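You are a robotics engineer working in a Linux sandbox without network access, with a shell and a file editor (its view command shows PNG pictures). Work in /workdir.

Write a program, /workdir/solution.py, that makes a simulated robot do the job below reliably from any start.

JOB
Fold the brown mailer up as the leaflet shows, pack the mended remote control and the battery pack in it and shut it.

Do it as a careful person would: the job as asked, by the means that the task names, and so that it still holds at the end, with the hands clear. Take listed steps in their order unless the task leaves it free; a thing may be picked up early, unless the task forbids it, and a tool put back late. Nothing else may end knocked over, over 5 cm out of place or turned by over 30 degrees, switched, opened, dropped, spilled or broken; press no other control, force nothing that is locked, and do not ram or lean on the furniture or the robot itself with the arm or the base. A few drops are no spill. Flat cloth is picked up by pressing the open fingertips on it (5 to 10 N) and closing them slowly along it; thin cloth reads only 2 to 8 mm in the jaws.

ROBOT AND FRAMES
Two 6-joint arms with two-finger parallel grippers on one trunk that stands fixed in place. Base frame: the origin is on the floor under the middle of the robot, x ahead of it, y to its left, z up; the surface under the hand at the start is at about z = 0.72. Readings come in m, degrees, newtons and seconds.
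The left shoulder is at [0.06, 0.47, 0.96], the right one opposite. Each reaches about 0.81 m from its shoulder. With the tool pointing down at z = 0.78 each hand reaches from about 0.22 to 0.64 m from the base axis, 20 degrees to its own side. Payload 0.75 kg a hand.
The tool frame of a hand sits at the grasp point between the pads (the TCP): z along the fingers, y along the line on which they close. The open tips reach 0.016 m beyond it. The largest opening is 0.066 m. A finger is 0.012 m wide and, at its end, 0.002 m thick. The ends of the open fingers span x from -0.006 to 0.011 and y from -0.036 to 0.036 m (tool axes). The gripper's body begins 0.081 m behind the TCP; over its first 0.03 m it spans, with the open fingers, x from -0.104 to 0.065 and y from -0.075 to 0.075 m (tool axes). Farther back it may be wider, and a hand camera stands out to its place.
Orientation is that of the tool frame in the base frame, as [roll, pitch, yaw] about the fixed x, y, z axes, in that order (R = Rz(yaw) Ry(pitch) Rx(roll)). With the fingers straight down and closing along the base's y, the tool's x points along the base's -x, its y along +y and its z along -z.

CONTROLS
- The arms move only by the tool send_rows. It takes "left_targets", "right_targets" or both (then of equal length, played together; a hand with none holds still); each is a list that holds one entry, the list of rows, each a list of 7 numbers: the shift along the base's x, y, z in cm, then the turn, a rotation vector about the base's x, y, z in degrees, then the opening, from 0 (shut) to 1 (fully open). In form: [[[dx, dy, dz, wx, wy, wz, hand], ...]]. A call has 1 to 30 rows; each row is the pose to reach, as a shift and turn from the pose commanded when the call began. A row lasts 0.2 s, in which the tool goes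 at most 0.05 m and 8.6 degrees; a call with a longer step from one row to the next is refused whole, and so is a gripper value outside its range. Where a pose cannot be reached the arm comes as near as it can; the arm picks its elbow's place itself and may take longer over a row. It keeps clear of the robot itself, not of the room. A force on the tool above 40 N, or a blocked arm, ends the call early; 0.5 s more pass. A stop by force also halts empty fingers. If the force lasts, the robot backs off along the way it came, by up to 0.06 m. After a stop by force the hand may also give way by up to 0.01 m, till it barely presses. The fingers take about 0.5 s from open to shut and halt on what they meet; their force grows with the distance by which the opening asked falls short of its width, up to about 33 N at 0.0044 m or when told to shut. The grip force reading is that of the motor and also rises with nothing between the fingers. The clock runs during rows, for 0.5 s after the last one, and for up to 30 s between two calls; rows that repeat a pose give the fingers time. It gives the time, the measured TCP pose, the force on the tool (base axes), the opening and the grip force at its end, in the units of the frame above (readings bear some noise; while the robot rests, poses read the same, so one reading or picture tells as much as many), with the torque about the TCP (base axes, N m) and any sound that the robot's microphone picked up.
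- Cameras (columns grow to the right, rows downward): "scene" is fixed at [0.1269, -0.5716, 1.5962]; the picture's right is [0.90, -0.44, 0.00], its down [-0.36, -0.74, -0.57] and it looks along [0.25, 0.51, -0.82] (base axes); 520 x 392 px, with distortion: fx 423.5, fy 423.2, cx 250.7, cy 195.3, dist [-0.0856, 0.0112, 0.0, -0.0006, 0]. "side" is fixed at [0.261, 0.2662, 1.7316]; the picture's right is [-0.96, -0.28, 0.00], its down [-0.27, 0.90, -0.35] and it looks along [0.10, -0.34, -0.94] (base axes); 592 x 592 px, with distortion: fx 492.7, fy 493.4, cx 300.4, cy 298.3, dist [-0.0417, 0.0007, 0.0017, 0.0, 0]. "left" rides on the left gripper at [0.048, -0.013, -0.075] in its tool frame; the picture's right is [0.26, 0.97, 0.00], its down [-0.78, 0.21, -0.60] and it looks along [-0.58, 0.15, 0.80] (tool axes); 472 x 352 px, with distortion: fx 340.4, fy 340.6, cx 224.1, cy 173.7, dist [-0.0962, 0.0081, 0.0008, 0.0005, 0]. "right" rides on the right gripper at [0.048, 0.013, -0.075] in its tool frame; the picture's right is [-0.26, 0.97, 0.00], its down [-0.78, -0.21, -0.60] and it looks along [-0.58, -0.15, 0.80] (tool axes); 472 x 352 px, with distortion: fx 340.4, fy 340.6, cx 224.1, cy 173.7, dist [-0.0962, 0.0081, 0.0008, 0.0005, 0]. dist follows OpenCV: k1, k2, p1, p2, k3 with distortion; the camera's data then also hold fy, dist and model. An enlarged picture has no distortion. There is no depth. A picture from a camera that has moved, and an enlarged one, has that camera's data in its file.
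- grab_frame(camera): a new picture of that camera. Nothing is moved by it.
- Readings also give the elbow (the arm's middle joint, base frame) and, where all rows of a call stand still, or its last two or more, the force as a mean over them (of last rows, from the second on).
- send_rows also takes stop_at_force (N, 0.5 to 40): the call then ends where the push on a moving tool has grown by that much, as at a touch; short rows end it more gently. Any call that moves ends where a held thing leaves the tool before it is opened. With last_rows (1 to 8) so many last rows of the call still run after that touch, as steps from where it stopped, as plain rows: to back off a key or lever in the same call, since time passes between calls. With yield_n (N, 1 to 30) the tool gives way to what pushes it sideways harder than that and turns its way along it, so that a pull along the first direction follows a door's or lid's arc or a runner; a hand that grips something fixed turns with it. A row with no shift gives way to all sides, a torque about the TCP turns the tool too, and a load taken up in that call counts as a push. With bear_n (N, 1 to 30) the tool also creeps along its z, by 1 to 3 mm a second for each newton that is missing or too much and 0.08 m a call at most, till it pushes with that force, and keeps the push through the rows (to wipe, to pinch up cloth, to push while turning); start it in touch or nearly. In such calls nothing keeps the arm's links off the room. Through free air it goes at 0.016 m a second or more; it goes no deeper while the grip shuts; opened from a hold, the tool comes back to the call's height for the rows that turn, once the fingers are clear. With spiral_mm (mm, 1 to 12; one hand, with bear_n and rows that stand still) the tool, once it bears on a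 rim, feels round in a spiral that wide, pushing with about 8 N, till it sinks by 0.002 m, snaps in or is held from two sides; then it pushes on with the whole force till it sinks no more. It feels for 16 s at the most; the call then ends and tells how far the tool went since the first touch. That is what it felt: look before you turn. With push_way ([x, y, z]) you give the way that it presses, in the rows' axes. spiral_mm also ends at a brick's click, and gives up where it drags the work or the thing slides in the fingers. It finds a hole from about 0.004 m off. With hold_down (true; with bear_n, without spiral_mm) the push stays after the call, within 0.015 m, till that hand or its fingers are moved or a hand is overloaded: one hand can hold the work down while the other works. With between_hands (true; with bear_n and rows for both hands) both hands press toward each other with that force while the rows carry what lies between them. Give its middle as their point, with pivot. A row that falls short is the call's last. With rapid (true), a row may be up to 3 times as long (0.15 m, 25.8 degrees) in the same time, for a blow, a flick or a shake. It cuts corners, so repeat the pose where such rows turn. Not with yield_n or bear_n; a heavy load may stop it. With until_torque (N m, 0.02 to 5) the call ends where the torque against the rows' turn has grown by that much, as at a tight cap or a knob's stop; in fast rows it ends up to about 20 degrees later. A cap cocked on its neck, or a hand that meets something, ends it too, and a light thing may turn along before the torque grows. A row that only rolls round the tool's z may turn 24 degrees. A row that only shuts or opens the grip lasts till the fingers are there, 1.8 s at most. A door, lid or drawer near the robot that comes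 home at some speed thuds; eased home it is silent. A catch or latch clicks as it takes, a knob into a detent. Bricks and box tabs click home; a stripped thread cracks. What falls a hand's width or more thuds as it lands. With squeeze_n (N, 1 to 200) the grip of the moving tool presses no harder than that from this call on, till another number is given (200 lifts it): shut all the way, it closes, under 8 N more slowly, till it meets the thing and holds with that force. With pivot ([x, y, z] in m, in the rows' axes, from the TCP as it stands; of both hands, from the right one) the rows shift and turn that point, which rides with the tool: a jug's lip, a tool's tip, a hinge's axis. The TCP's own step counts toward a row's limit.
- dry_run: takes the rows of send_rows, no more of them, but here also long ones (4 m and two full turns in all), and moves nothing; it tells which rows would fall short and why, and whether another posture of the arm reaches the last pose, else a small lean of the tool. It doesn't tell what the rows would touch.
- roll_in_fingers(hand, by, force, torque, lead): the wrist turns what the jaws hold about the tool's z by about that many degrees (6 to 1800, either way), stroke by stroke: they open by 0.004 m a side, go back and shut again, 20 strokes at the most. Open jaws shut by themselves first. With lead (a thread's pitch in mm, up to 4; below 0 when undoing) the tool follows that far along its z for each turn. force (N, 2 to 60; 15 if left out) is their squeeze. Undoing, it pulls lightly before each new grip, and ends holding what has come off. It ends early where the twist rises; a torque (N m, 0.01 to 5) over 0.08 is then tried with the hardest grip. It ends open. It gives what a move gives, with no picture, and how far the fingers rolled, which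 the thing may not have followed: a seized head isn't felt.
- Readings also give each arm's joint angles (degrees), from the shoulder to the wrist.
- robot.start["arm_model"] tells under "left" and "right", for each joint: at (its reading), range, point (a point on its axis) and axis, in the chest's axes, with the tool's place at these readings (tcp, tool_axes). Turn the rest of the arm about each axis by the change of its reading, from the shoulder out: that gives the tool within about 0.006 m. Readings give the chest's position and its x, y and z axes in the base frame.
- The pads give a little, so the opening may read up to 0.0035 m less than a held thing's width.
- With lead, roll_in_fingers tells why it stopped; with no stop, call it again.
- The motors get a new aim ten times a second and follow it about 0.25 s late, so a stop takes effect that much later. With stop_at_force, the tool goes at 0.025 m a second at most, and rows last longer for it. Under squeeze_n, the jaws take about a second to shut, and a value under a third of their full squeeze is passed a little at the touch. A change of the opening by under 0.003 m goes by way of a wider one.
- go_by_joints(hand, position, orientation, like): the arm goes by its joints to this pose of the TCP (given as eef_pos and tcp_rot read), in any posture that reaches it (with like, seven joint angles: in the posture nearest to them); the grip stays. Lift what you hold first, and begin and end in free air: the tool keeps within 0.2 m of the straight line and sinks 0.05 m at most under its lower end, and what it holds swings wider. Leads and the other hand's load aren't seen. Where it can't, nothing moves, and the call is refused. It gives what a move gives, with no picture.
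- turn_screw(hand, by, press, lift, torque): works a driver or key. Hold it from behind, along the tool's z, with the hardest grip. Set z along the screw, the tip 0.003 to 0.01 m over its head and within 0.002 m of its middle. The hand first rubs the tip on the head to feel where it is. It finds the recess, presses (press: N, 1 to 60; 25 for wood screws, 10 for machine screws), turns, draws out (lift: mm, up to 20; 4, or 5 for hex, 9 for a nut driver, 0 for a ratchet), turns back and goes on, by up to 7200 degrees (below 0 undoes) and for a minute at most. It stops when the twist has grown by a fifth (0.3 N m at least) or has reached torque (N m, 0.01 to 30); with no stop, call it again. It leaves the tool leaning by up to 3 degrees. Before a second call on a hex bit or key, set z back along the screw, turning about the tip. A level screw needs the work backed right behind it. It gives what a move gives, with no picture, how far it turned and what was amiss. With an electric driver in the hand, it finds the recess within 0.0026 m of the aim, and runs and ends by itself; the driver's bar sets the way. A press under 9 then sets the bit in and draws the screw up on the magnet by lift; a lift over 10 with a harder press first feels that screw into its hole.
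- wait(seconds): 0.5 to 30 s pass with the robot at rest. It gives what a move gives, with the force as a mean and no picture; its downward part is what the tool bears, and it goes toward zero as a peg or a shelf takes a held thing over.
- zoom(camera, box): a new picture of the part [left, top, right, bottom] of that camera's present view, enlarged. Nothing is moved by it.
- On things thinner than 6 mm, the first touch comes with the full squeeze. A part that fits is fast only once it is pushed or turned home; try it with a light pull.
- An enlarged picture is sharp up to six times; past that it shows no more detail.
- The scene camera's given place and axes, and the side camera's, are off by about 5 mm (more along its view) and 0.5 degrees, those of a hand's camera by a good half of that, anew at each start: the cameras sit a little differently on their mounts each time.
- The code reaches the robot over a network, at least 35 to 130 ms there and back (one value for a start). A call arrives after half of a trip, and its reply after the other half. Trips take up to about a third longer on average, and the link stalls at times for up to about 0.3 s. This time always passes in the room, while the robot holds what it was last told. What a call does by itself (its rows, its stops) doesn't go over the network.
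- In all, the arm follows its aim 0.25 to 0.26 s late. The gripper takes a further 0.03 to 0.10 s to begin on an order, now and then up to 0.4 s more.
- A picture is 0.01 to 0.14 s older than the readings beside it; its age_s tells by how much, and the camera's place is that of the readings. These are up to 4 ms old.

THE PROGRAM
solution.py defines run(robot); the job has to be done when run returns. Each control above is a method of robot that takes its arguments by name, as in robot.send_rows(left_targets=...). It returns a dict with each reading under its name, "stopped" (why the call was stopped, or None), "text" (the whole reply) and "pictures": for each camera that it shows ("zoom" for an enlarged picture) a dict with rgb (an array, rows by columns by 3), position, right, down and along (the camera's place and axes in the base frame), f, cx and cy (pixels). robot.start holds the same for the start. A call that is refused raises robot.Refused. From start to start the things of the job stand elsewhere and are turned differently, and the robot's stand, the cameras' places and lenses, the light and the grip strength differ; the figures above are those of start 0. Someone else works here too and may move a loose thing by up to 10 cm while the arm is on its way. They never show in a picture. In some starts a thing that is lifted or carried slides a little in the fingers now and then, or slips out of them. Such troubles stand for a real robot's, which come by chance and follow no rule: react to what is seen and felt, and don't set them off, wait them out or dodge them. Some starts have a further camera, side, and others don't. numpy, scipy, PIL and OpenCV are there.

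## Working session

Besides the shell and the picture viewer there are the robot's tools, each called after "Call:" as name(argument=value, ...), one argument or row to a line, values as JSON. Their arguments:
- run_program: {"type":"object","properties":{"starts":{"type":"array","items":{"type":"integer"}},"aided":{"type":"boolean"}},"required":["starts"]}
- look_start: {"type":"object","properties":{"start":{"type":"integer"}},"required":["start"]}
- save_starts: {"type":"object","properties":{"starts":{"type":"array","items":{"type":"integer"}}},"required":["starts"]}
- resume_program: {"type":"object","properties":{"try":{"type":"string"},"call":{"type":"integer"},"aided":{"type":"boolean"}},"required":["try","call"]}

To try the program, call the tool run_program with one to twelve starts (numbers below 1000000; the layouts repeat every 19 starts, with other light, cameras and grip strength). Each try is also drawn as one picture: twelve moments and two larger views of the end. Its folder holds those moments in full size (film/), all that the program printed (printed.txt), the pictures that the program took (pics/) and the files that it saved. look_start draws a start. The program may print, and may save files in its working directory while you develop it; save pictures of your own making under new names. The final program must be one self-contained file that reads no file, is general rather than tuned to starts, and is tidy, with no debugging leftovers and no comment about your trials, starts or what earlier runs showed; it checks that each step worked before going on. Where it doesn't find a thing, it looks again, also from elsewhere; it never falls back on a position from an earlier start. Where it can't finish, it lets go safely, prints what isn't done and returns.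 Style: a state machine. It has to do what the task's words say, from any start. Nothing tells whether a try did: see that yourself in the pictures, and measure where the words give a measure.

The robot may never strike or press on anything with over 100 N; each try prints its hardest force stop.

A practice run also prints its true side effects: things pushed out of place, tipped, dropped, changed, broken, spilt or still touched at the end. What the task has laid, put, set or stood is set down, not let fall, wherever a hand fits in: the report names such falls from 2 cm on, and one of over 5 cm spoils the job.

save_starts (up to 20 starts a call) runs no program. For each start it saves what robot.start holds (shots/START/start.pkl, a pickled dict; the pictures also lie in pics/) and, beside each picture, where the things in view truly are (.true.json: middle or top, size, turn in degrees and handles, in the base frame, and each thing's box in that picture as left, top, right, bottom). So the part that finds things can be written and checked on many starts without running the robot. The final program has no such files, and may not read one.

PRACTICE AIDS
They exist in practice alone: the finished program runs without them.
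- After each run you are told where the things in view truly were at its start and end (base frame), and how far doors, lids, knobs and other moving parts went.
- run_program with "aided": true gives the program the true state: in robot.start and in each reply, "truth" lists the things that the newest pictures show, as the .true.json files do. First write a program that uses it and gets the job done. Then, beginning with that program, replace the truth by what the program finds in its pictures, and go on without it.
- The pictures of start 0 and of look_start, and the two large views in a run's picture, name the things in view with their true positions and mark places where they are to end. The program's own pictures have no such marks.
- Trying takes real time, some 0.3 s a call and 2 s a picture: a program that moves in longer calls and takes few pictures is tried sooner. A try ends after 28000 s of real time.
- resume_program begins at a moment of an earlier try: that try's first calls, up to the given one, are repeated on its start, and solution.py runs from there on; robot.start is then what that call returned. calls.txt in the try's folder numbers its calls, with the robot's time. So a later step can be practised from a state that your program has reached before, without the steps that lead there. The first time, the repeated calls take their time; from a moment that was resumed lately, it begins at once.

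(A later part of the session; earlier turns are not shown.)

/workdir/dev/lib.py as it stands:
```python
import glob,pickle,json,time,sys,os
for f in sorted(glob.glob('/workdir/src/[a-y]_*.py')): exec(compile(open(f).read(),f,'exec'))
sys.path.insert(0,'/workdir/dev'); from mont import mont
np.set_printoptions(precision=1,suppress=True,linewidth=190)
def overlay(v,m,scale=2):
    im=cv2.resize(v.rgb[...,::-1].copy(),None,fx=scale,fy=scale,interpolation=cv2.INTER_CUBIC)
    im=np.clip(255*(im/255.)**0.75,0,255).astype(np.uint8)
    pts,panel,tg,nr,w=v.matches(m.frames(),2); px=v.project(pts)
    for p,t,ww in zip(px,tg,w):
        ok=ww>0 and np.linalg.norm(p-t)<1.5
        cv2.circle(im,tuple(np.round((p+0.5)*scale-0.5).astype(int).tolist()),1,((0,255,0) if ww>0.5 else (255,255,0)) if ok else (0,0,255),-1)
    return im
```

```bash
cd /workdir && cat src/f_job.py src/z_run.py && cat dev/h.py dev/mk2.py
```

```text
# ---------------------------------------------------------------- the job

FLAT_PLACE, WORK_PLACE, SHUT_PLACE = vec(315, 0, -90), vec(385, 0, -90), vec(375, 0, -90)
PINCH_TILTS = (-2.5, -3.2, -2.0)
LID_FLAPS = [("wing", 1), ("wing", -1), "flap"]


class Job(Hands):
    """A state machine: each state does one thing, looks at the result and names the next state."""

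    def __init__(self, robot):
        super().__init__(robot)
        self.attempts, self.tabs = Counter(), Counter()
        self.unpacked = [
            Packing(Item("remote control", "dark", 128, 42, 16), 0, stance(0, 76, 180), 1,
                    vec(0, -10, 0), vec(0, -24, 68)),
            Packing(Item("battery pack", "yellow", 56, 34, 16), 90, turn(X, 25) @ stance(0, 90, -90), 0,
                    vec(0, 33, 0), vec(0, -35, 70))]

    def attempt(self, what, limit=4):
        """Count an attempt and tell its number, from 0; give up after the limit."""
        self.attempts[what] += 1
        if self.attempts[what] > limit:
            raise GiveUp("could not " + what)
        return self.attempts[what] - 1

    def tilt(self, what):
        return PINCH_TILTS[self.attempt(what, 6) % len(PINCH_TILTS)]

    def off(self, place, distance, degrees):
        away = self.mailer.state[:3] - place
        return np.linalg.norm(away[:2]) > distance or abs(away[2]) > degrees

    def bring_to(self, place, distance=12, degrees=4):
        while self.off(place, distance, degrees):
            self.attempt("slide the mailer into place", 18)
            flat_sides = max(self.mailer["outer", side] for side in (1, -1)) < 12
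            (self.slide if flat_sides else self.tow)(place)
            self.look()

    def begin(self):
        self.attempt("find the flat mailer", 3)
        self.survey()
        self.look()
        return "side creases"

    def side_creases(self):
        self.bring_to(FLAT_PLACE, 8, 3)
        arms = [arm for arm in (self.right, self.left) if self.mailer["top", -arm.side] < 9]
        if not arms:
            return "lid up"
        self.pinch_up(arms[0], SIDE_PINCH, self.tilt("lift the %s side" % arms[0].name), 50, (13, 12))
        self.mailer["top", -arms[0].side] = 12
        self.look(("top", -arms[0].side))
        return "side creases"

    def lid_up(self):
        if self.mailer["back"] > 28:
            return "front wall"
        self.bring_to(FLAT_PLACE, 8, 3)
        self.raise_back(self.tilt("lift the lid off the table"))
        self.look("back", "lid")
        return "lid up"

    def front_wall(self):
        if self.mailer["front"] > 78:
            return "back wall"
        self.bring_to(WORK_PLACE, 10, 3)
        if self.mailer["front"] < 8.5:
            self.pinch_up(self.right, FRONT_PINCH, self.tilt("lift the front wall"), 46, (10, 8))
            self.mailer["front"] = 13
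        else:
            self.attempt("fold the front wall up")
            self.fold_front()
        self.look("front", ("front ear", 1), ("front ear", -1))
        return "front wall"

    def back_wall(self):
        if self.mailer["back"] > (84 if self.attempts["fold the back wall up"] < 2 else 78):
            return "ears"
        self.bring_to(WORK_PLACE)
        self.attempt("fold the back wall up")
        self.fold_back()
        self.look("back", "lid", ("back ear", 1), ("back ear", -1))
        return "back wall"

    def ears(self):
        for arm in (self.right, self.left):
            ends = [end for end, name in ((1, "back ear"), (-1, "front ear")) if self.mailer[name, -arm.side] < 76]
            if ends:
                self.bring_to(WORK_PLACE)
                self.attempt("fold the %s ears in" % arm.name)
                self.hold_side(self.other(arm))
                for end in ends:
                    self.fold_ear(arm, end)
                self.play(self.lifting(self.other(arm)))
                self.look("front", "back", ("back ear", -arm.side), ("front ear", -arm.side))
                return "ears"
        return "walls upright"

    def walls_upright(self):
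        leaning = [wall for wall in ("front", "back") if self.mailer[wall] < 84]
        if not leaning or self.attempt("set the walls upright", 99) >= 2:
            return "side walls"
        self.bring_to(WORK_PLACE)
        self.hold_side(self.right)
        if "front" in leaning:
            self.right_front(self.left)
        if "back" in leaning:
            self.right_back(self.left)
        self.play(self.lifting(self.right))
        self.look("front", "back")
        return "walls upright"

    def side_walls(self):
        for arm in (self.right, self.left):
            creases = [(name, -arm.side) for name in SIDE_CREASES]
            if self.mailer[creases[0]] > 80:
                if self.tabs[arm.name] >= 2 or self.attempt("press the %s tabs home" % arm.name, 99) >= 2:
                    continue
                clicks = self.body.clicks
                self.press_side(arm)
            else:
                self.bring_to(WORK_PLACE, 22, 7)
                self.attempt("lock the %s side wall" % arm.name)
                self.clamp(self.other(arm), 45, 10)
                if self.mailer[creases[0]] < 30:
                    self.raise_side(arm)
                    self.look(*creases, arm=arm)
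                clicks = self.body.clicks
                if self.mailer[creases[0]] >= 30:
                    self.roll_side(arm)
                self.unclamp(self.other(arm))
            self.tabs[arm.name] += self.body.clicks - clicks
            self.look(*creases)
            return "side walls"
        return "pack"

    def pack(self):
        if not self.unpacked:
            return "lid flaps"
        packing = self.unpacked[0]
        item = packing.item
        self.attempt("pack the " + item.name, 7)
        self.bring_to(WORK_PLACE, 25, 8)
        self.find(item)
        packed = self.inside(item)
        if not packed and self.pick(packing):
            self.put(packing)
            self.look(*LID_FLAPS)
            climb(item, self.views, (0, 1, 2), (8, 4, 2))
            packed = item.showing(self.views, 0.4) > 0.55 and self.inside(item)
        if packed:
            self.unpacked.pop(0)
        return "pack"

    def lid_flaps(self):
        for arm in (self.right, self.left):
            wing, flap = ("wing", -arm.side), arm is self.right and self.mailer["flap"] < 40
            if flap or self.mailer[wing] < 80:
                self.bring_to(WORK_PLACE, 16, 6)
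                self.attempt("fold the lid's flaps with the %s hand" % arm.name)
                self.clamp(self.other(arm), -45, 14)
                if flap:
                    self.fold_flap(arm)
                if self.mailer[wing] < 80:
                    self.fold_wing(arm)
                self.unclamp(self.other(arm))
                self.look(*LID_FLAPS)
                return "lid flaps"
        return "shut"

    def shut(self):
        if self.mailer["lid"] > 84:
            return None
        if self.mailer["lid"] < 20:
            self.bring_to(SHUT_PLACE, 15, 5)
        self.attempt("shut the lid")
        self.shut_lid()
        self.look("lid", *LID_FLAPS, lookouts=LOW_LOOKOUTS)
        return "shut"

    def recover(self):
        self.attempt("go on after mishaps", 8)
        self.body.carrying = False
        self.let_go()
        self.look(*NAMES[1:])

    def run(self, state="begin"):
        upset = False
        try:
            while state:
                try:
                    if upset:
                        self.recover()
                    upset = False
                    state = getattr(self, state.replace(" ", "_"))()
                except (Trouble, self.robot.Refused) as trouble:
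                    print("%s: %s" % (state, trouble))
                    upset = True
            print("The mailer is folded, packed and shut.")
        except GiveUp as reason:
            print("Not done: %s; the steps from '%s' on are left." % (reason, state))


def run(robot):
    Job(robot).run()

# ======== development harness
import pickle, time, base64, traceback, zlib
from PIL import Image
np.set_printoptions(precision=1,suppress=True,linewidth=170)
_print=print
def print(*a,**k):
    with open('log.txt','a') as f: _print(*a,file=f,**k)
TN={'front':'front wall','back':'back wall','lid':'lid','flap':'tuck flap'}
for s_,n_ in ((1,'right'),(-1,'left')):
    for a_,b_ in (('front ear','front ear'),('back ear','back ear'),('wing','lid wing'),('outer','outer wall'),('top','wall top'),('inner','inner wall')): TN[a_,s_]=n_+' '+b_
def short(n): return n if isinstance(n,str) else ('R' if n[1]>0 else 'L')+''.join(w[0] for w in n[0].split())
class D: T={}; fresh=set(); gauge=np.zeros(3); calls=0; k=0; job=None; marks=0; pics={}; cpu=0
def upd(r):
    for t in r.get('truth',[]) or []: n=t['name'].replace('brown mailer ',''); D.T[n]=t; D.fresh.add(n)
def to_mine(x,y,yaw):
    p=turn(Z,D.gauge[2])[:2,:2]@[x-330,y]+[330,0]+D.gauge[:2]; return np.r_[p,yaw+D.gauge[2]]
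def truth(like):
    m=Mailer(0,0,0); m.state[3:]=like[3:]; known=np.zeros(len(like),bool); known[:3]=True
    for k,n in TN.items():
        if n in D.fresh: m[k]=D.T[n]['now']; known[figure(k)]=True
    Rb=turn(Z,D.T['brown mailer']['yaw'])
    for k,c,sg in (('front','front ear',1),('back','back ear',-1),('lid','wing',-1)):
        v=[q*np.array(D.T[TN[c,q]]['axis'])@Rb for q in (1,-1) if TN[c,q] in D.fresh]
        if v and not known[figure(k)] and (k!='lid' or known[figure('back')]):
            v=np.mean(v,0); m[k]=(np.degrees(np.arctan2(sg*v[2],-v[1]))+90)%360-90-(m['back'] if k=='lid' else 0); known[figure(k)]=True
    F=m.frames(); A=[[0,0]]; B=[D.T['brown mailer']['centre'][:2]]
    for k,n in TN.items():
        i=q=NAMES.index(k); ok=True
        while q: ok&=known[q+2]; q=PARENT[q]
        if not ok or n not in D.fresh or not isinstance(k,str) and k[0] not in('outer','top','inner'): continue
        A.append((F[0][i]@HINGE[i]+F[1][i])[:2]); B.append(D.T[n]['pivot'][:2])
        P=OUTLINES[i]; c=np.r_[(P.min(0)+P.max(0))/2,1.5]
        if k in('front','back','lid') or k[0] in('outer','top'): A.append((F[0][i]@c+F[1][i])[:2]); B.append(D.T[n]['centre'][:2])
    A=np.array(A);B=np.array(B)*1000; a=A-A.mean(0); b=B-B.mean(0); y0=np.radians(D.T['brown mailer']['yaw'])
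    yaw=np.arctan2((a[:,0]*b[:,1]-a[:,1]*b[:,0]).sum()+1000*np.sin(y0),(a*b).sum()+1000*np.cos(y0))
    m.state[:3]=to_mine(*(B.mean(0)-rot_z(yaw)[:2,:2]@A.mean(0)),np.degrees(yaw)); return m.state,known
class Spy:
    def __init__(s,r):
        s.r=r; s.start=dict(r.start); s.Refused=r.Refused; upd(r.start)
        if STATE: s.start['pictures']={n:dict(right=X,down=Y,along=Z,position=X) for n in HANDS}
    def __getattr__(s,n):
        def f(**k):
            D.calls+=1
            if n not in('grab_frame','zoom'): D.fresh=set()
            r=getattr(s.r,n)(**k); upd(r)
            if r.get('stopped'): print('   STOP',r['stopped'][:75])
            for line in r.get('text','').split('\n'):
                if any(w in line.lower() for w in ('click','thud','sound','crack','heard','short','reach')): print('   TEXT',line[:200])
            return r
        return f
_init=View.__init__
def init(s,p,arm=None):
    _init(s,p,arm); s.raw=(p,pickle.loads(pickle.dumps(arm.__dict__)) if arm else None)
View.__init__=init
def dump(kind,views,**more):
    D.k+=1; name='%s%02d'%(kind,D.k)
    raws=[(dict(p,rgb=cv2.imencode('.png',p['rgb'])[1].tobytes()),a) for p,a in (v.raw for v in views)]
    pickle.dump(dict(views=raws,T=D.T,fresh=D.fresh,gauge=D.gauge,**more),open(name+'.pkl','wb')); return name
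def show(st,known=None,ref=None,lim=3):
    return ' '.join('%s=%.0f'%(short(n),st[figure(n)]) for n in NAMES[1:] if (known is None or known[figure(n)]) and abs(st[figure(n)]-(0 if ref is None else ref[figure(n)]))>=lim)
_measure=measure
def measure(m,views,creases,earlier):
    before=m.state.copy(); t0=time.process_time(); ok=_measure(m,views,creases,earlier); got=m.state.copy(); cpu=time.process_time()-t0
    if 'brown mailer' not in D.T:
        name=dump('look',views,before=before,creases=creases,got=got,earlier=earlier); print(name,'%.0fs'%D.job.body.reply['clock'],ok,got[:3],show(got,ref=D.last,lim=2.5)); D.last=got; return ok
    tr,known=truth(got); name=dump('look',views,before=before,creases=creases,truth=tr,known=known,got=got,earlier=earlier)
    want=np.array([n in creases and len(creases)<8 for n in NAMES[1:]]); e=got-tr
    print(name,'%.0fs'%D.job.body.reply['clock'],tr[:3],show(tr,known,np.where(np.r_[0,0,0,want],-999,D.last),2.5),'| err',e[:3],show(e,known,lim=3.5),'q%.2f'%m.q[1],'' if ok else 'NOT OK')
    D.last=np.where(known,tr,D.last)
    if TRUST: m.state[:]=np.where(known,tr,before); return True
    return ok
D.last=np.zeros(19)
_spot=spot
def spot(it,views):
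    ok=_spot(it,views); t=[x for n,x in D.T.items() if it.name in n]
    if not t: print(dump('item',views,item=it.name),ok,it.state); return ok
    t=t[0]; tr=to_mine(*np.array(t['centre'][:2])*1000,t['yaw']+90*(it.colour=='dark')); e=it.state-tr; e[2]=(e[2]+90)%180-90
    print(dump('item',views,item=it.name,truth=tr),it.name[:6],'%.2f'%ok,tr,'z',t['centre'][2],'err',e,it.size[2],np.array(it.q)*100)
    if TRUST: it.state[:]=tr; return 1
    return ok
_showing=Item.showing
def showing(it,views,least=0.75):
    r=_showing(it,views,least)
    if least<0.5: print(dump('item',views,item=it.name),'local %.2f'%r,it.state,np.array(it.q)*100)
    return r
Item.showing=showing
_survey=Hands.survey
def survey(s):
    views=_survey(s)
    if 'brown mailer' in D.T:
        tr=truth(s.mailer.state)[0]; D.gauge=np.r_[0,0,s.mailer.state[2]-tr[2]]; D.gauge[:2]=s.mailer.state[:2]-to_mine(*tr[:3])[:2]
    print(dump('survey',views,got=s.mailer.state),'gauge',D.gauge,[np.degrees(a.offsets) for a in s.arms]); return views
Hands.survey=survey
def mark(job,state):
    D.marks+=1; S=dict(arms={a.name:a.__dict__ for a in job.arms},mailer=job.mailer.state,attempts=job.attempts,tabs=job.tabs,unpacked=len(job.unpacked),state=state,gauge=D.gauge,last=D.last,clock=job.body.reply['clock'],calls=D.calls)
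    pickle.dump(S,open('mark%02d.pkl'%D.marks,'wb')); print('-- m%d %s (call %d)'%(D.marks,state,D.calls)) if state!=D.state else None; D.state=state
    if state==STOP_AT: raise SystemExit
D.state=None
for n_ in 'begin side_creases lid_up front_wall back_wall ears walls_upright side_walls pack lid_flaps shut'.split():
    def w_(s,f=getattr(Job,n_),n=n_): mark(s,n); return f(s)
    setattr(Job,n_,w_)
def note(job,arm,tag=''):
    w=job.way(arm); tr,known=truth(job.mailer.state); F=w.frame
    print('    ',tag,arm.name[0],'miss',arm.miss()@F*1000,'F',arm.force@F,'op %.1f'%(arm.opening*1000),'box',tr[:3]-job.mailer.state[:3],show(tr,known,job.mailer.state,4))
_play=Body.play
def play(s,*ways,**o):
    _play(s,*ways,**o); st=[f for f in traceback.extract_stack() if f.name in NOTES]
    if st and 'brown mailer' in D.T and not any(f.name in('settle','go','stand_back','resume') for f in traceback.extract_stack()): note(D.job,ways[0].arm,'%s:%d'%(st[-1].name,st[-1].lineno))
Body.play=play
def setup(robot):
    job=D.job=Job(Spy(robot)); state='begin'
    if STATE:
        S=pickle.loads(base64.b64decode(STATE))
        for a in job.arms: a.__dict__.update(S['arms'][a.name])
        job.mailer.state[:]=S['mailer']; job.last_seen=job.mailer.state.copy(); job.tabs=S.get('tabs',Counter(left=2,right=2)); job.attempts=S['attempts']; job.unpacked=job.unpacked[2-S['unpacked']:]; state=S['state']; D.gauge=S['gauge']; D.last=S['last']; D.calls=S['calls']
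    return job,state
def run(robot):
    job,state=setup(robot)
    try: job.run(state)
    except SystemExit: pass
    except Exception: print(traceback.format_exc())
    _print(open('log.txt').read().strip().split('\n')[-1][:200])
def adopt(robot,state,**angles):
    job,_=setup(robot); job.attempts=Counter(); job.tabs=Counter()
    for a in job.arms:
        a.read(robot.start); a.goal=a.q.copy(); a.push=np.zeros(3); a.trim=np.zeros(6); a.lost=True; a.grip=min(1,a.opening/0.066)
    for a in job.arms: job.body.regain(a)
    job.stand_back(*job.arms); [job.picture(a) for a in (None,*job.arms)]
    job.mailer.state[:]=truth(job.mailer.state)[0]; job.last_seen=job.mailer.state.copy(); job.look(); return job
def fin(f):
    def run(robot):
        try: f(robot)
        except SystemExit: pass
        except Exception: print(traceback.format_exc())
        _print(open('log.txt').read())
    return run
import sys,glob,base64,pickle,re
# mk2.py [TRUST=1] [STOP_AT='x'] [NOTES=[..]] [FROM='run/mark'] [EXTRA='file']
o=dict(TRUST=0,STOP_AT=None,NOTES=[],FROM=None,EXTRA=None)
for a in sys.argv[1:]: k,v=a.split('=',1); o[k]=v.split(',') if k=='NOTES' else int(v) if k=='TRUST' else v
src=''.join(open(f).read() for f in sorted(glob.glob('/workdir/src/[a-y]_*.py'))); st=''
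if o['FROM']:
    r,st,k=o['FROM'].split('/'); D='/workdir/runs/%03d_start%s'%(int(r),st); raw=open(D+'/mark%02d.pkl'%int(k),'rb').read(); st=base64.b64encode(raw).decode(); S=pickle.loads(raw)
    print(D.split('/')[-1],S['state'],'clock',S['clock'],[l.strip()[:40] for l in open(D+'/calls.txt') if l.split()[0].isdigit() and abs(int(l.split()[0])-S['calls'])<=1],'call',S['calls'])
s=src+'\nSTATE=%r\n'%st+''.join('%s=%r\n'%(k,o[k]) for k in ('TRUST','STOP_AT','NOTES'))+open('/workdir/dev/h.py').read()+(open(o['EXTRA']).read() if o['EXTRA'] else '')
compile(s,'solution.py','exec'); open('/workdir/solution.py','w').write(s)
```

```bash
cd /workdir; cat dev/tm.py dev/ld.py; cat /tmp/pf.py
```

```text
# offline test of measure: tm.py glob [mode]   mode 0 normal, 1 = picture of the previous look (step failed)
exec(open('/workdir/dev/ld.py').read()); cv2.setNumThreads(1)
def one(a):
    f,prev,mode=a; d=load(f); p=load(prev) if prev else d
    if len(d['creases'])>8: return None
    m=mk(d['before']); t=d
    if mode:
        if not d['creases']: return None
        t=p
    tr=np.where(t['known'],t['truth'],np.nan); t0=time.time(); ok=measure(m,t['views'],d['creases'],tstate(p)); e=m.state-tr
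    e=np.nan_to_num(e); k=t['known'].copy()
    for s in (1,-1):
        if tstate(t)[figure(('outer',s))]>80: k[figure(('front ear',s))]=k[figure(('back ear',s))]=False
    return f[5:-4],ok,m.q,e,k,time.time()-t0,show(tstate(t),np.array([0,0,0]+[n in d['creases'] for n in NAMES[1:]],bool),0)
if __name__=='__main__':
    from multiprocessing import Pool
    jobs=[]
    for r in sorted(glob.glob('runs/'+sys.argv[1])):
        fs=sorted(glob.glob(r+'/look*.pkl')); jobs+=[(f,fs[i-1] if i else None,int(sys.argv[2])) for i,f in enumerate(fs)]
    R=[r for r in Pool(2).map(one,jobs,1) if r]; E=np.array([np.where(r[4],r[3],np.nan) for r in R])
    for n,ok,q,e,k,t,tr in R:
        if not ok or np.abs(e[:2]).max()>2 or abs(e[2])>1 or np.abs(e[3:]*k[3:]).max()>float(sys.argv[3] if sys.argv[3:] else 3.5): print(n,ok,'%d %.2f'%q,e[:3],show(e,k,2.5),'| truth',tr)
    print('rms',dict(zip(['x','y','yaw']+[short(n) for n in NAMES[1:]],np.sqrt(np.nanmean(E**2,0)).round(1).tolist())))
    print('n',len(R),'time',np.mean([r[5] for r in R]),max(r[5] for r in R),'agree pct',np.percentile([r[2][1] for r in R],[0,5,25,50])*100)
exec(open('/workdir/dev/lib.py').read())
def short(n): return n if isinstance(n,str) else ('R' if n[1]>0 else 'L')+''.join(w[0] for w in n[0].split())
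def load(f):
    d=pickle.load(open(f,'rb')); vs=[]; arms={}
    for p,a in d['views']:
        p=dict(p,rgb=cv2.imdecode(np.frombuffer(p['rgb'],np.uint8),1)); arm=None
        if a: arm=arms.setdefault(a['name'],Arm.__new__(Arm)); arm.__dict__.update(a)
        vs.append(View(p,arm))
    d['views']=vs; d['arms']=list(arms.values()); return d
def mk(st): m=Mailer(0,0,0); m.state[:]=st; return m
def tstate(d): return np.where(d['known'],d['truth'],d['before'])
def show(st,known=None,lim=3): return ' '.join('%s=%.0f'%(short(n),st[figure(n)]) for n in NAMES[1:] if (known is None or known[figure(n)]) and abs(st[figure(n)])>=lim)
def grid_im(ims,cols,out):
    while len(ims)%cols: ims.append(ims[0]*0)
    cv2.imwrite(out,np.vstack([np.hstack(ims[i:i+cols]) for i in range(0,len(ims),cols)]))
exec(open('/workdir/dev/ld.py').read()); import cProfile,pstats
for f in ['runs/085_start13/look32.pkl','runs/085_start13/look13.pkl']:
    t0=time.process_time(); d=load(f); print('load',time.process_time()-t0,d['creases']); m=mk(d['before'])
    pr=cProfile.Profile(); t0=time.process_time(); w0=time.time(); pr.enable(); measure(m,d['views'],d['creases'],d['earlier']); pr.disable(); print(time.process_time()-t0,time.time()-w0)
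pstats.Stats(pr).sort_stats('tottime').print_stats(14)
```

```bash
cd /workdir && cat dev/lib.py && python3 /tmp/pf.py 2>&1 | head -40; cat runs/085_start13/log.txt | cut -c1-220
```

```text
import glob,pickle,json,time,sys,os
for f in sorted(glob.glob('/workdir/src/[a-y]_*.py')): exec(compile(open(f).read(),f,'exec'))
sys.path.insert(0,'/workdir/dev'); from mont import mont
np.set_printoptions(precision=1,suppress=True,linewidth=190)
def overlay(v,m,scale=2):
    im=cv2.resize(v.rgb[...,::-1].copy(),None,fx=scale,fy=scale,interpolation=cv2.INTER_CUBIC)
    im=np.clip(255*(im/255.)**0.75,0,255).astype(np.uint8)
    pts,panel,tg,nr,w=v.matches(m.frames(),2); px=v.project(pts)
    for p,t,ww in zip(px,tg,w):
        ok=ww>0 and np.linalg.norm(p-t)<1.5
        cv2.circle(im,tuple(np.round((p+0.5)*scale-0.5).astype(int).tolist()),1,((0,255,0) if ww>0.5 else (255,255,0)) if ok else (0,0,255),-1)
    return im
load 0.11634647599999992 (('wing', 1), ('wing', -1), 'flap')
14.440406136 14.449208498001099
load 0.08261849899999874 ('front', 'back', ('back ear', 1), ('front ear', 1))
24.215321809000002 24.218650102615356
         756863 function calls in 24.219 seconds

   Ordered by: internal time
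   List reduced from 152 to 14 due to restriction <14>

   ncalls  tottime  percall  cumtime  percall filename:lineno(function)
     3092   12.900    0.004   14.645    0.005 /workdir/src/d_see.py:88(depth)
    34888    1.519    0.000    1.519    0.000 /workdir/src/d_see.py:42(project)
    13914    1.380    0.000    1.380    0.000 {remap}
     1546    1.168    0.001   17.737    0.011 /workdir/src/d_see.py:101(contours)
    19452    0.779    0.000    0.779    0.000 {method 'reduce' of 'numpy.ufunc' objects}
     1680    0.623    0.000    0.623    0.000 {mean}
     1546    0.551    0.000    2.613    0.002 /workdir/src/d_see.py:124(strength)
    51954    0.534    0.000    0.534    0.000 {method 'astype' of 'numpy.ndarray' objects}
     1649    0.508    0.000    1.255    0.001 /workdir/src/b_model.py:120(frames)
     3092    0.411    0.000    0.481    0.000 /workdir/src/d_see.py:46(rays)
    28141    0.376    0.000    0.376    0.000 {Rodrigues}
     6184    0.374    0.000    1.137    0.000 /workdir/src/d_see.py:130(<genexpr>)
     6220    0.303    0.000    0.303    0.000 {built-in method numpy._core._multiarray_umath.c_einsum}


-- m1 begin (call 0)
survey01 gauge [1.3 2.6 0.2] [array([-0.9, -0. , -0.4,  3.5,  0.4,  1.3]), array([-0. , -0.1,  0.2,  0.5, -0.9,  1. ])]
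look02 34s [299.5  66.3 -63.8]  | err [-0.   0.1  0. ]  q0.96 
-- m2 side_creases (call 30)
look03 44s [314.7   6.3 -86.3]  | err [-0.4 -0.5  0. ]  q0.98 
look04 54s [315.4   0.9 -89.4]  | err [-0.7 -0.2  0. ]  q0.98 
look05 72s [311.8   0.2 -88.5] Rt=17 | err [-0.6 -0.4 -0. ]  q0.98 
look06 94s [308.4   0.5 -89.4] Lt=12 | err [-0.7 -0.4  0. ]  q0.98 
-- m5 lid_up (call 64)
look07 134s [308.4   0.2 -89.8] back=38 lid=1 | err [-0.9 -0.4 -0.1]  q0.92 
-- m7 front_wall (call 80)
look08 153s [379.    2.2 -89.6] back=34 | err [-0.8 -0.1 -0.2]  q0.94 
look09 166s [377.9   3.8 -89.6] front=15 Rfe=0 Lfe=1 | err [-1.4 -0.6  0. ]  q0.92 
look10 210s [385.    4.8 -87.8] front=84 Rfe=-5 Lfe=-5 | err [-1.1  0.  -0.1]  q0.91 
-- m10 back_wall (call 106)
     fold_back:1326 l miss [ 1.  -0.9 -1.1] F [ 1.3 -0.3 19.3] op 66.1 box [ 0.5  0.7 -0.1] 
     fold_back:1331 r miss [-0.5  3.3 -0.3] F [-0.9  2.7  1.8] op 28.4 box [ 0.5  0.6 -0.1] back=139 lid=24 Lbe=-4
     fold_back:1336 r miss [0.  3.8 0.7] F [-1.2  4.4 -2.7] op 53.0 box [ 0.3  0.5 -0.2] back=83 lid=11
     fold_back:1337 l miss [-0.5 -0.8 -0.1] F [-1.9  2.8 -2.5] op 66.1 box [ 0.5  0.1 -0. ] back=83 lid=11
look11 267s [384.3   4.9 -88. ] back=83 lid=11 Lbe=-1 | err [-1.2 -0.1 -0.1]  q0.95 
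     fold_back:1326 l miss [ 0.8 -1.4 -1. ] F [-1.3 -0.4 17.7] op 66.1 box [1.1 0.8 0.1] 
     fold_back:1331 r miss [ 1.7 -0.4 -1.5] F [-0.9  1.4  2.2] op 28.1 box [ 0.3  0.7 -0.1] back=137 lid=26
     fold_back:1336 r miss [0.5 0.2 0.3] F [-0.3  2.9 -3. ] op 53.2 box [ 0.3  0.7 -0.2] 
     fold_back:1337 l miss [0.1 0.  0.1] F [-0.8  3.1 -2.8] op 66.1 box [ 0.6  0.5 -0.1] 
look12 323s [383.7   5.2 -88.2] back=83 lid=13 Lbe=-1 | err [-1.3 -0.4 -0.2]  q0.94 
-- m13 ears (call 129)
look13 382s [382.8   5.6 -88.6] front=81 back=78 Rfe=86 | err [-0.6  0.1  0.1]  q0.97 
look14 454s [383.3   5.9 -88.3] front=80 back=78 Lfe=86 Lbe=83 | err [-1.2 -0.1 -0.1]  q0.97 
-- m16 walls_upright (call 158)
look15 505s [378.8   7.4 -86.8] front=85 back=83 | err [-1.  -0.1 -0.2] Rt=-4 q0.97 
look16 534s [375.2   9.  -85.9] front=85 back=83 | err [-0.4 -0.2  0. ] Rt=-4 q0.98 
-- m19 side_walls (call 177)
look17 565s [372.9  13.7 -84.8] front=89 Rbe=87 Ro=50 | err [-0.8  1.8 -0.1]  q0.88 
     roll_side:1410 r miss [-0.4 -1.9 -2.5] F [ 3.9 -2.   3.5] op 60.8 box [ 0.2 -1.8 -0.2] Rfe=90 Ro=90 Rt=79 Ri=26
   STOP stopped in row 21 (right hand): the held thing left the tool; the commanded
     roll_side:1410 r miss [0.7 0.9 2.8] F [0.9 1.4 0.6] op 10.2 box [ 0.7 -0.6 -0.3] Rfe=90 Ro=90 Rt=77 Ri=102
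     roll_side:1411 r miss [1.  0.9 3.3] F [ 1.9 -0.3  3.2] op 8.5 box [ 0.8 -0.4 -0.4] Rfe=90 Ro=90 Rt=78 Ri=102
   TEXT heard: click, click
     roll_side:1412 r miss [1.  0.7 1.9] F [-1.9  0.9 10.6] op 9.0 box [ 0.8 -0.4 -0.4] Rfe=90 Ro=90 Rt=80 Ri=100
     roll_side:1413 r miss [-1.6 -0.9 -2.3] F [-2.8  3.2 -2.3] op 33.0 box [ 0.3 -1.1 -0.7] Rfe=90 Ro=90 Rt=80 Ri=99
look18 605s [372.4  13.1 -85.6] Rfe=90 Ro=90 Rt=80 | err [-1.1 -0.2  0.1] Rfe=-4 q0.98 
look19 636s [375.    5.8 -86.6] Ri=99 Lo=49 | err [-0.6 -2.  -0. ] Rfe=-4 Ro=4 q0.82 
FORCED BAD ROLL
look20 671s [374.5   5.7 -85.9] Lo=52 Lt=53 Li=50 | err [-1.  -0.2 -0.3] Rfe=-4 Lt=14 Li=-14 q0.97 
     roll_side:1410 l miss [-3.2 -1.7 -1.7] F [ 3.7 -0.7  2.7] op 54.1 box [ 1.4 -1.8  0.2] Rfe=90 Lfe=90 Lbe=90 Lo=90 Lt=56 Li=52
   STOP stopped in row 21 (left hand): the held thing left the tool; the commanded 
     roll_side:1410 l miss [-3.8 -0.7  2.6] F [-3.2  0.6 -0.7] op 8.8 box [ 2.  -3.3  0.1] Rfe=90 Lfe=90 Lbe=90 Lo=90 Lt=78 Li=102
     roll_side:1411 l miss [-3.7 -0.3  3.1] F [-0.6  0.3 -0.1] op 8.4 box [ 1.7 -3.4  0.4] Rfe=90 Lfe=90 Lbe=90 Lo=90 Lt=79 Li=101
   TEXT heard: click, click
     roll_side:1412 l miss [-3.6 -0.3  3.9] F [-4.   0.2 10. ] op 9.2 box [ 1.5 -3.5  0.2] Rfe=90 Lfe=90 Lbe=90 Lo=90 Lt=80 Li=100
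     roll_side:1413 l miss [-0.6  1.1 -0.7] F [-3.7  2.2 -1.9] op 33.1 box [ 1.4 -3.5  0.2] Rfe=90 Lfe=90 Lbe=90 Lo=90 Lt=80 Li=99
look21 729s [374.9   2.4 -86. ] Lfe=90 Lbe=90 Lo=90 Lt=80 Li=99 | err [-1.   0.4 -0.1] Rfe=-4 Lfe=-4 Lbe=-7 q0.98 
-- m23 pack (call 247)
item22 remote 1.00 [ 316.6 -309.4    3.2] z 0.728 err [ 0.4  0.4 -0.2] 16 [100.   95.4  78.2]
item23 remote 0.97 [ 316.6 -309.4    3.2] z 0.728 err [-1.6  0.4  0.3] 16 [100.   97.4  62.6]
item24 local 0.98 [ 315.  -309.     4.5] [60.  73.6 65.8]
look25 768s [375.8  -0.8 -84.7] front=87 flap=1 Rw=-1 Lw=1 | err [-1.5  0.4 -0.2] Rfe=-4 Lfe=-4 Lbe=-7 q0.97 
item26 local 0.59 [364.    2.1 -84.1] [100.   46.4  35.3]
item27 batter 1.00 [ 429.6 -318.   -61.8] z 0.728 err [ 0.4 -0.  -0.2] 16 [100.   74.2 150. ]
item28 batter 1.00 [ 429.6 -318.   -61.8] z 0.728 err [-0.6  1.  -0.2] 16 [100.   64.8 161.5]
item29 local 1.00 [ 429. -319.  119.] [100.   28.6 209. ]
look30 813s [375.8  -0.8 -84.7] flap=1 Rw=-1 Lw=1 | err [-1.4  0.4 -0.2] Rfe=-4 Lfe=-4 Lbe=-7 q0.97 
item31 local 1.00 [411.2   2.5 -84.9] [100.   89.  132.2]
-- m26 lid_flaps (call 282)
     fold_wing:1506 r miss [1.  2.6 0.8] F [ 0.7 -2.1 -1.2] op 0.0 box [ 3.3  0.4 -0.2] lid=2 Rfe=90 Rw=142 Lfe=90
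     fold_wing:1506 r miss [0.6 1.5 0.1] F [-0.5  3.  -2.3] op 0.0 box [ 3.3  0.4 -0.2] Rfe=90 Rw=85 Lfe=90
     fold_wing:1507 r miss [ 0.3  1.  -0.1] F [-0.3  2.4 -2. ] op 0.0 box [ 3.3  0.4 -0.2] Rfe=90 Rw=85 Lfe=90
look32 873s [377.5  -0.  -85.1] flap=54 Rw=85 Lw=1 | err [-1.2  0.9  0. ] Rfe=-4 Lfe=-4 Lbe=-7 q0.99 
     fold_wing:1506 l miss [0.8 8.6 3.6] F [ 4.6 -3.4  2.8] op 0.0 box [ 1.7 -2.9  0.7] lid=-3 Rfe=90 Lfe=90 Lbe=90 Lw=142
     fold_wing:1506 l miss [-0.2  3.8  0.5] F [-1.1  3.4 -3.5] op 0.0 box [ 1.7 -3.1  0.8] Rfe=90 Lfe=90 Lbe=90 Lw=85
     fold_wing:1507 l miss [0.4 3.8 0.5] F [-0.8  3.1 -2.7] op 0.0 box [ 1.7 -3.1  0.8] Rfe=90 Lfe=90 Lbe=90 Lw=85
look33 922s [378.   -2.2 -84.3] lid=4 flap=54 Rw=85 Lw=85 | err [-1.1  0.6 -0. ] Rfe=-4 Lfe=-4 Lbe=-7 q0.98 
-- m29 shut (call 315)
look34 953s [377.8   1.1 -89.6]  | err [-0.9  1.  -0.2] Rfe=-4 Lfe=-4 Lbe=-7 q0.98 
look35 985s [394.8  -2.4 -85.9] back=89 lid=55 flap=43 Rw=88 Lw=88 | err [-0.6  0.6  0.1] Rfe=-4 Rw=-5 Lfe=-4 Lbe=-7 Lw=8 q0.95 
look36 1046s [417.4  -0.2 -78.6] lid=57 flap=20 Rw=88 Lw=88 | err [-0.1  0.8  0.1] Rfe=-4 Rw=-68 Lfe=-4 Lbe=-7 Lw=6 q0.92 
   STOP stopped in row 8 (right hand): the force on the tool passed its limit at 40
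shut: stopped in row 8 (right hand): the force on the tool passed its limit at 40 N (the readings are from after the stop); the commanded pose is now the measured one
look37 1098s [410.9  -6.1 -80.8] flap=3 | err [-0.8  0.6 -0. ] Rw=-6 q0.99 
look38 1159s [415.2  -4.  -81. ] lid=57 flap=6 Rw=88 Lw=88 | err [0.  0.8 0. ] Rw=-73 Lw=8 q0.94 
Not done: could not shut the lid; the steps from 'shut' on are left.
```

```bash
cd /workdir && (time python3 dev/tm.py '085_start1*' 0) > /tmp/tm_old0.txt 2>&1; tail -25 /tmp/tm_old0.txt | cut -c1-260; ls -d runs/085*
```

```text
Still running in the background as job /tmp/bash_jobs.1000/4317b4d07076 (pid 11432).
```

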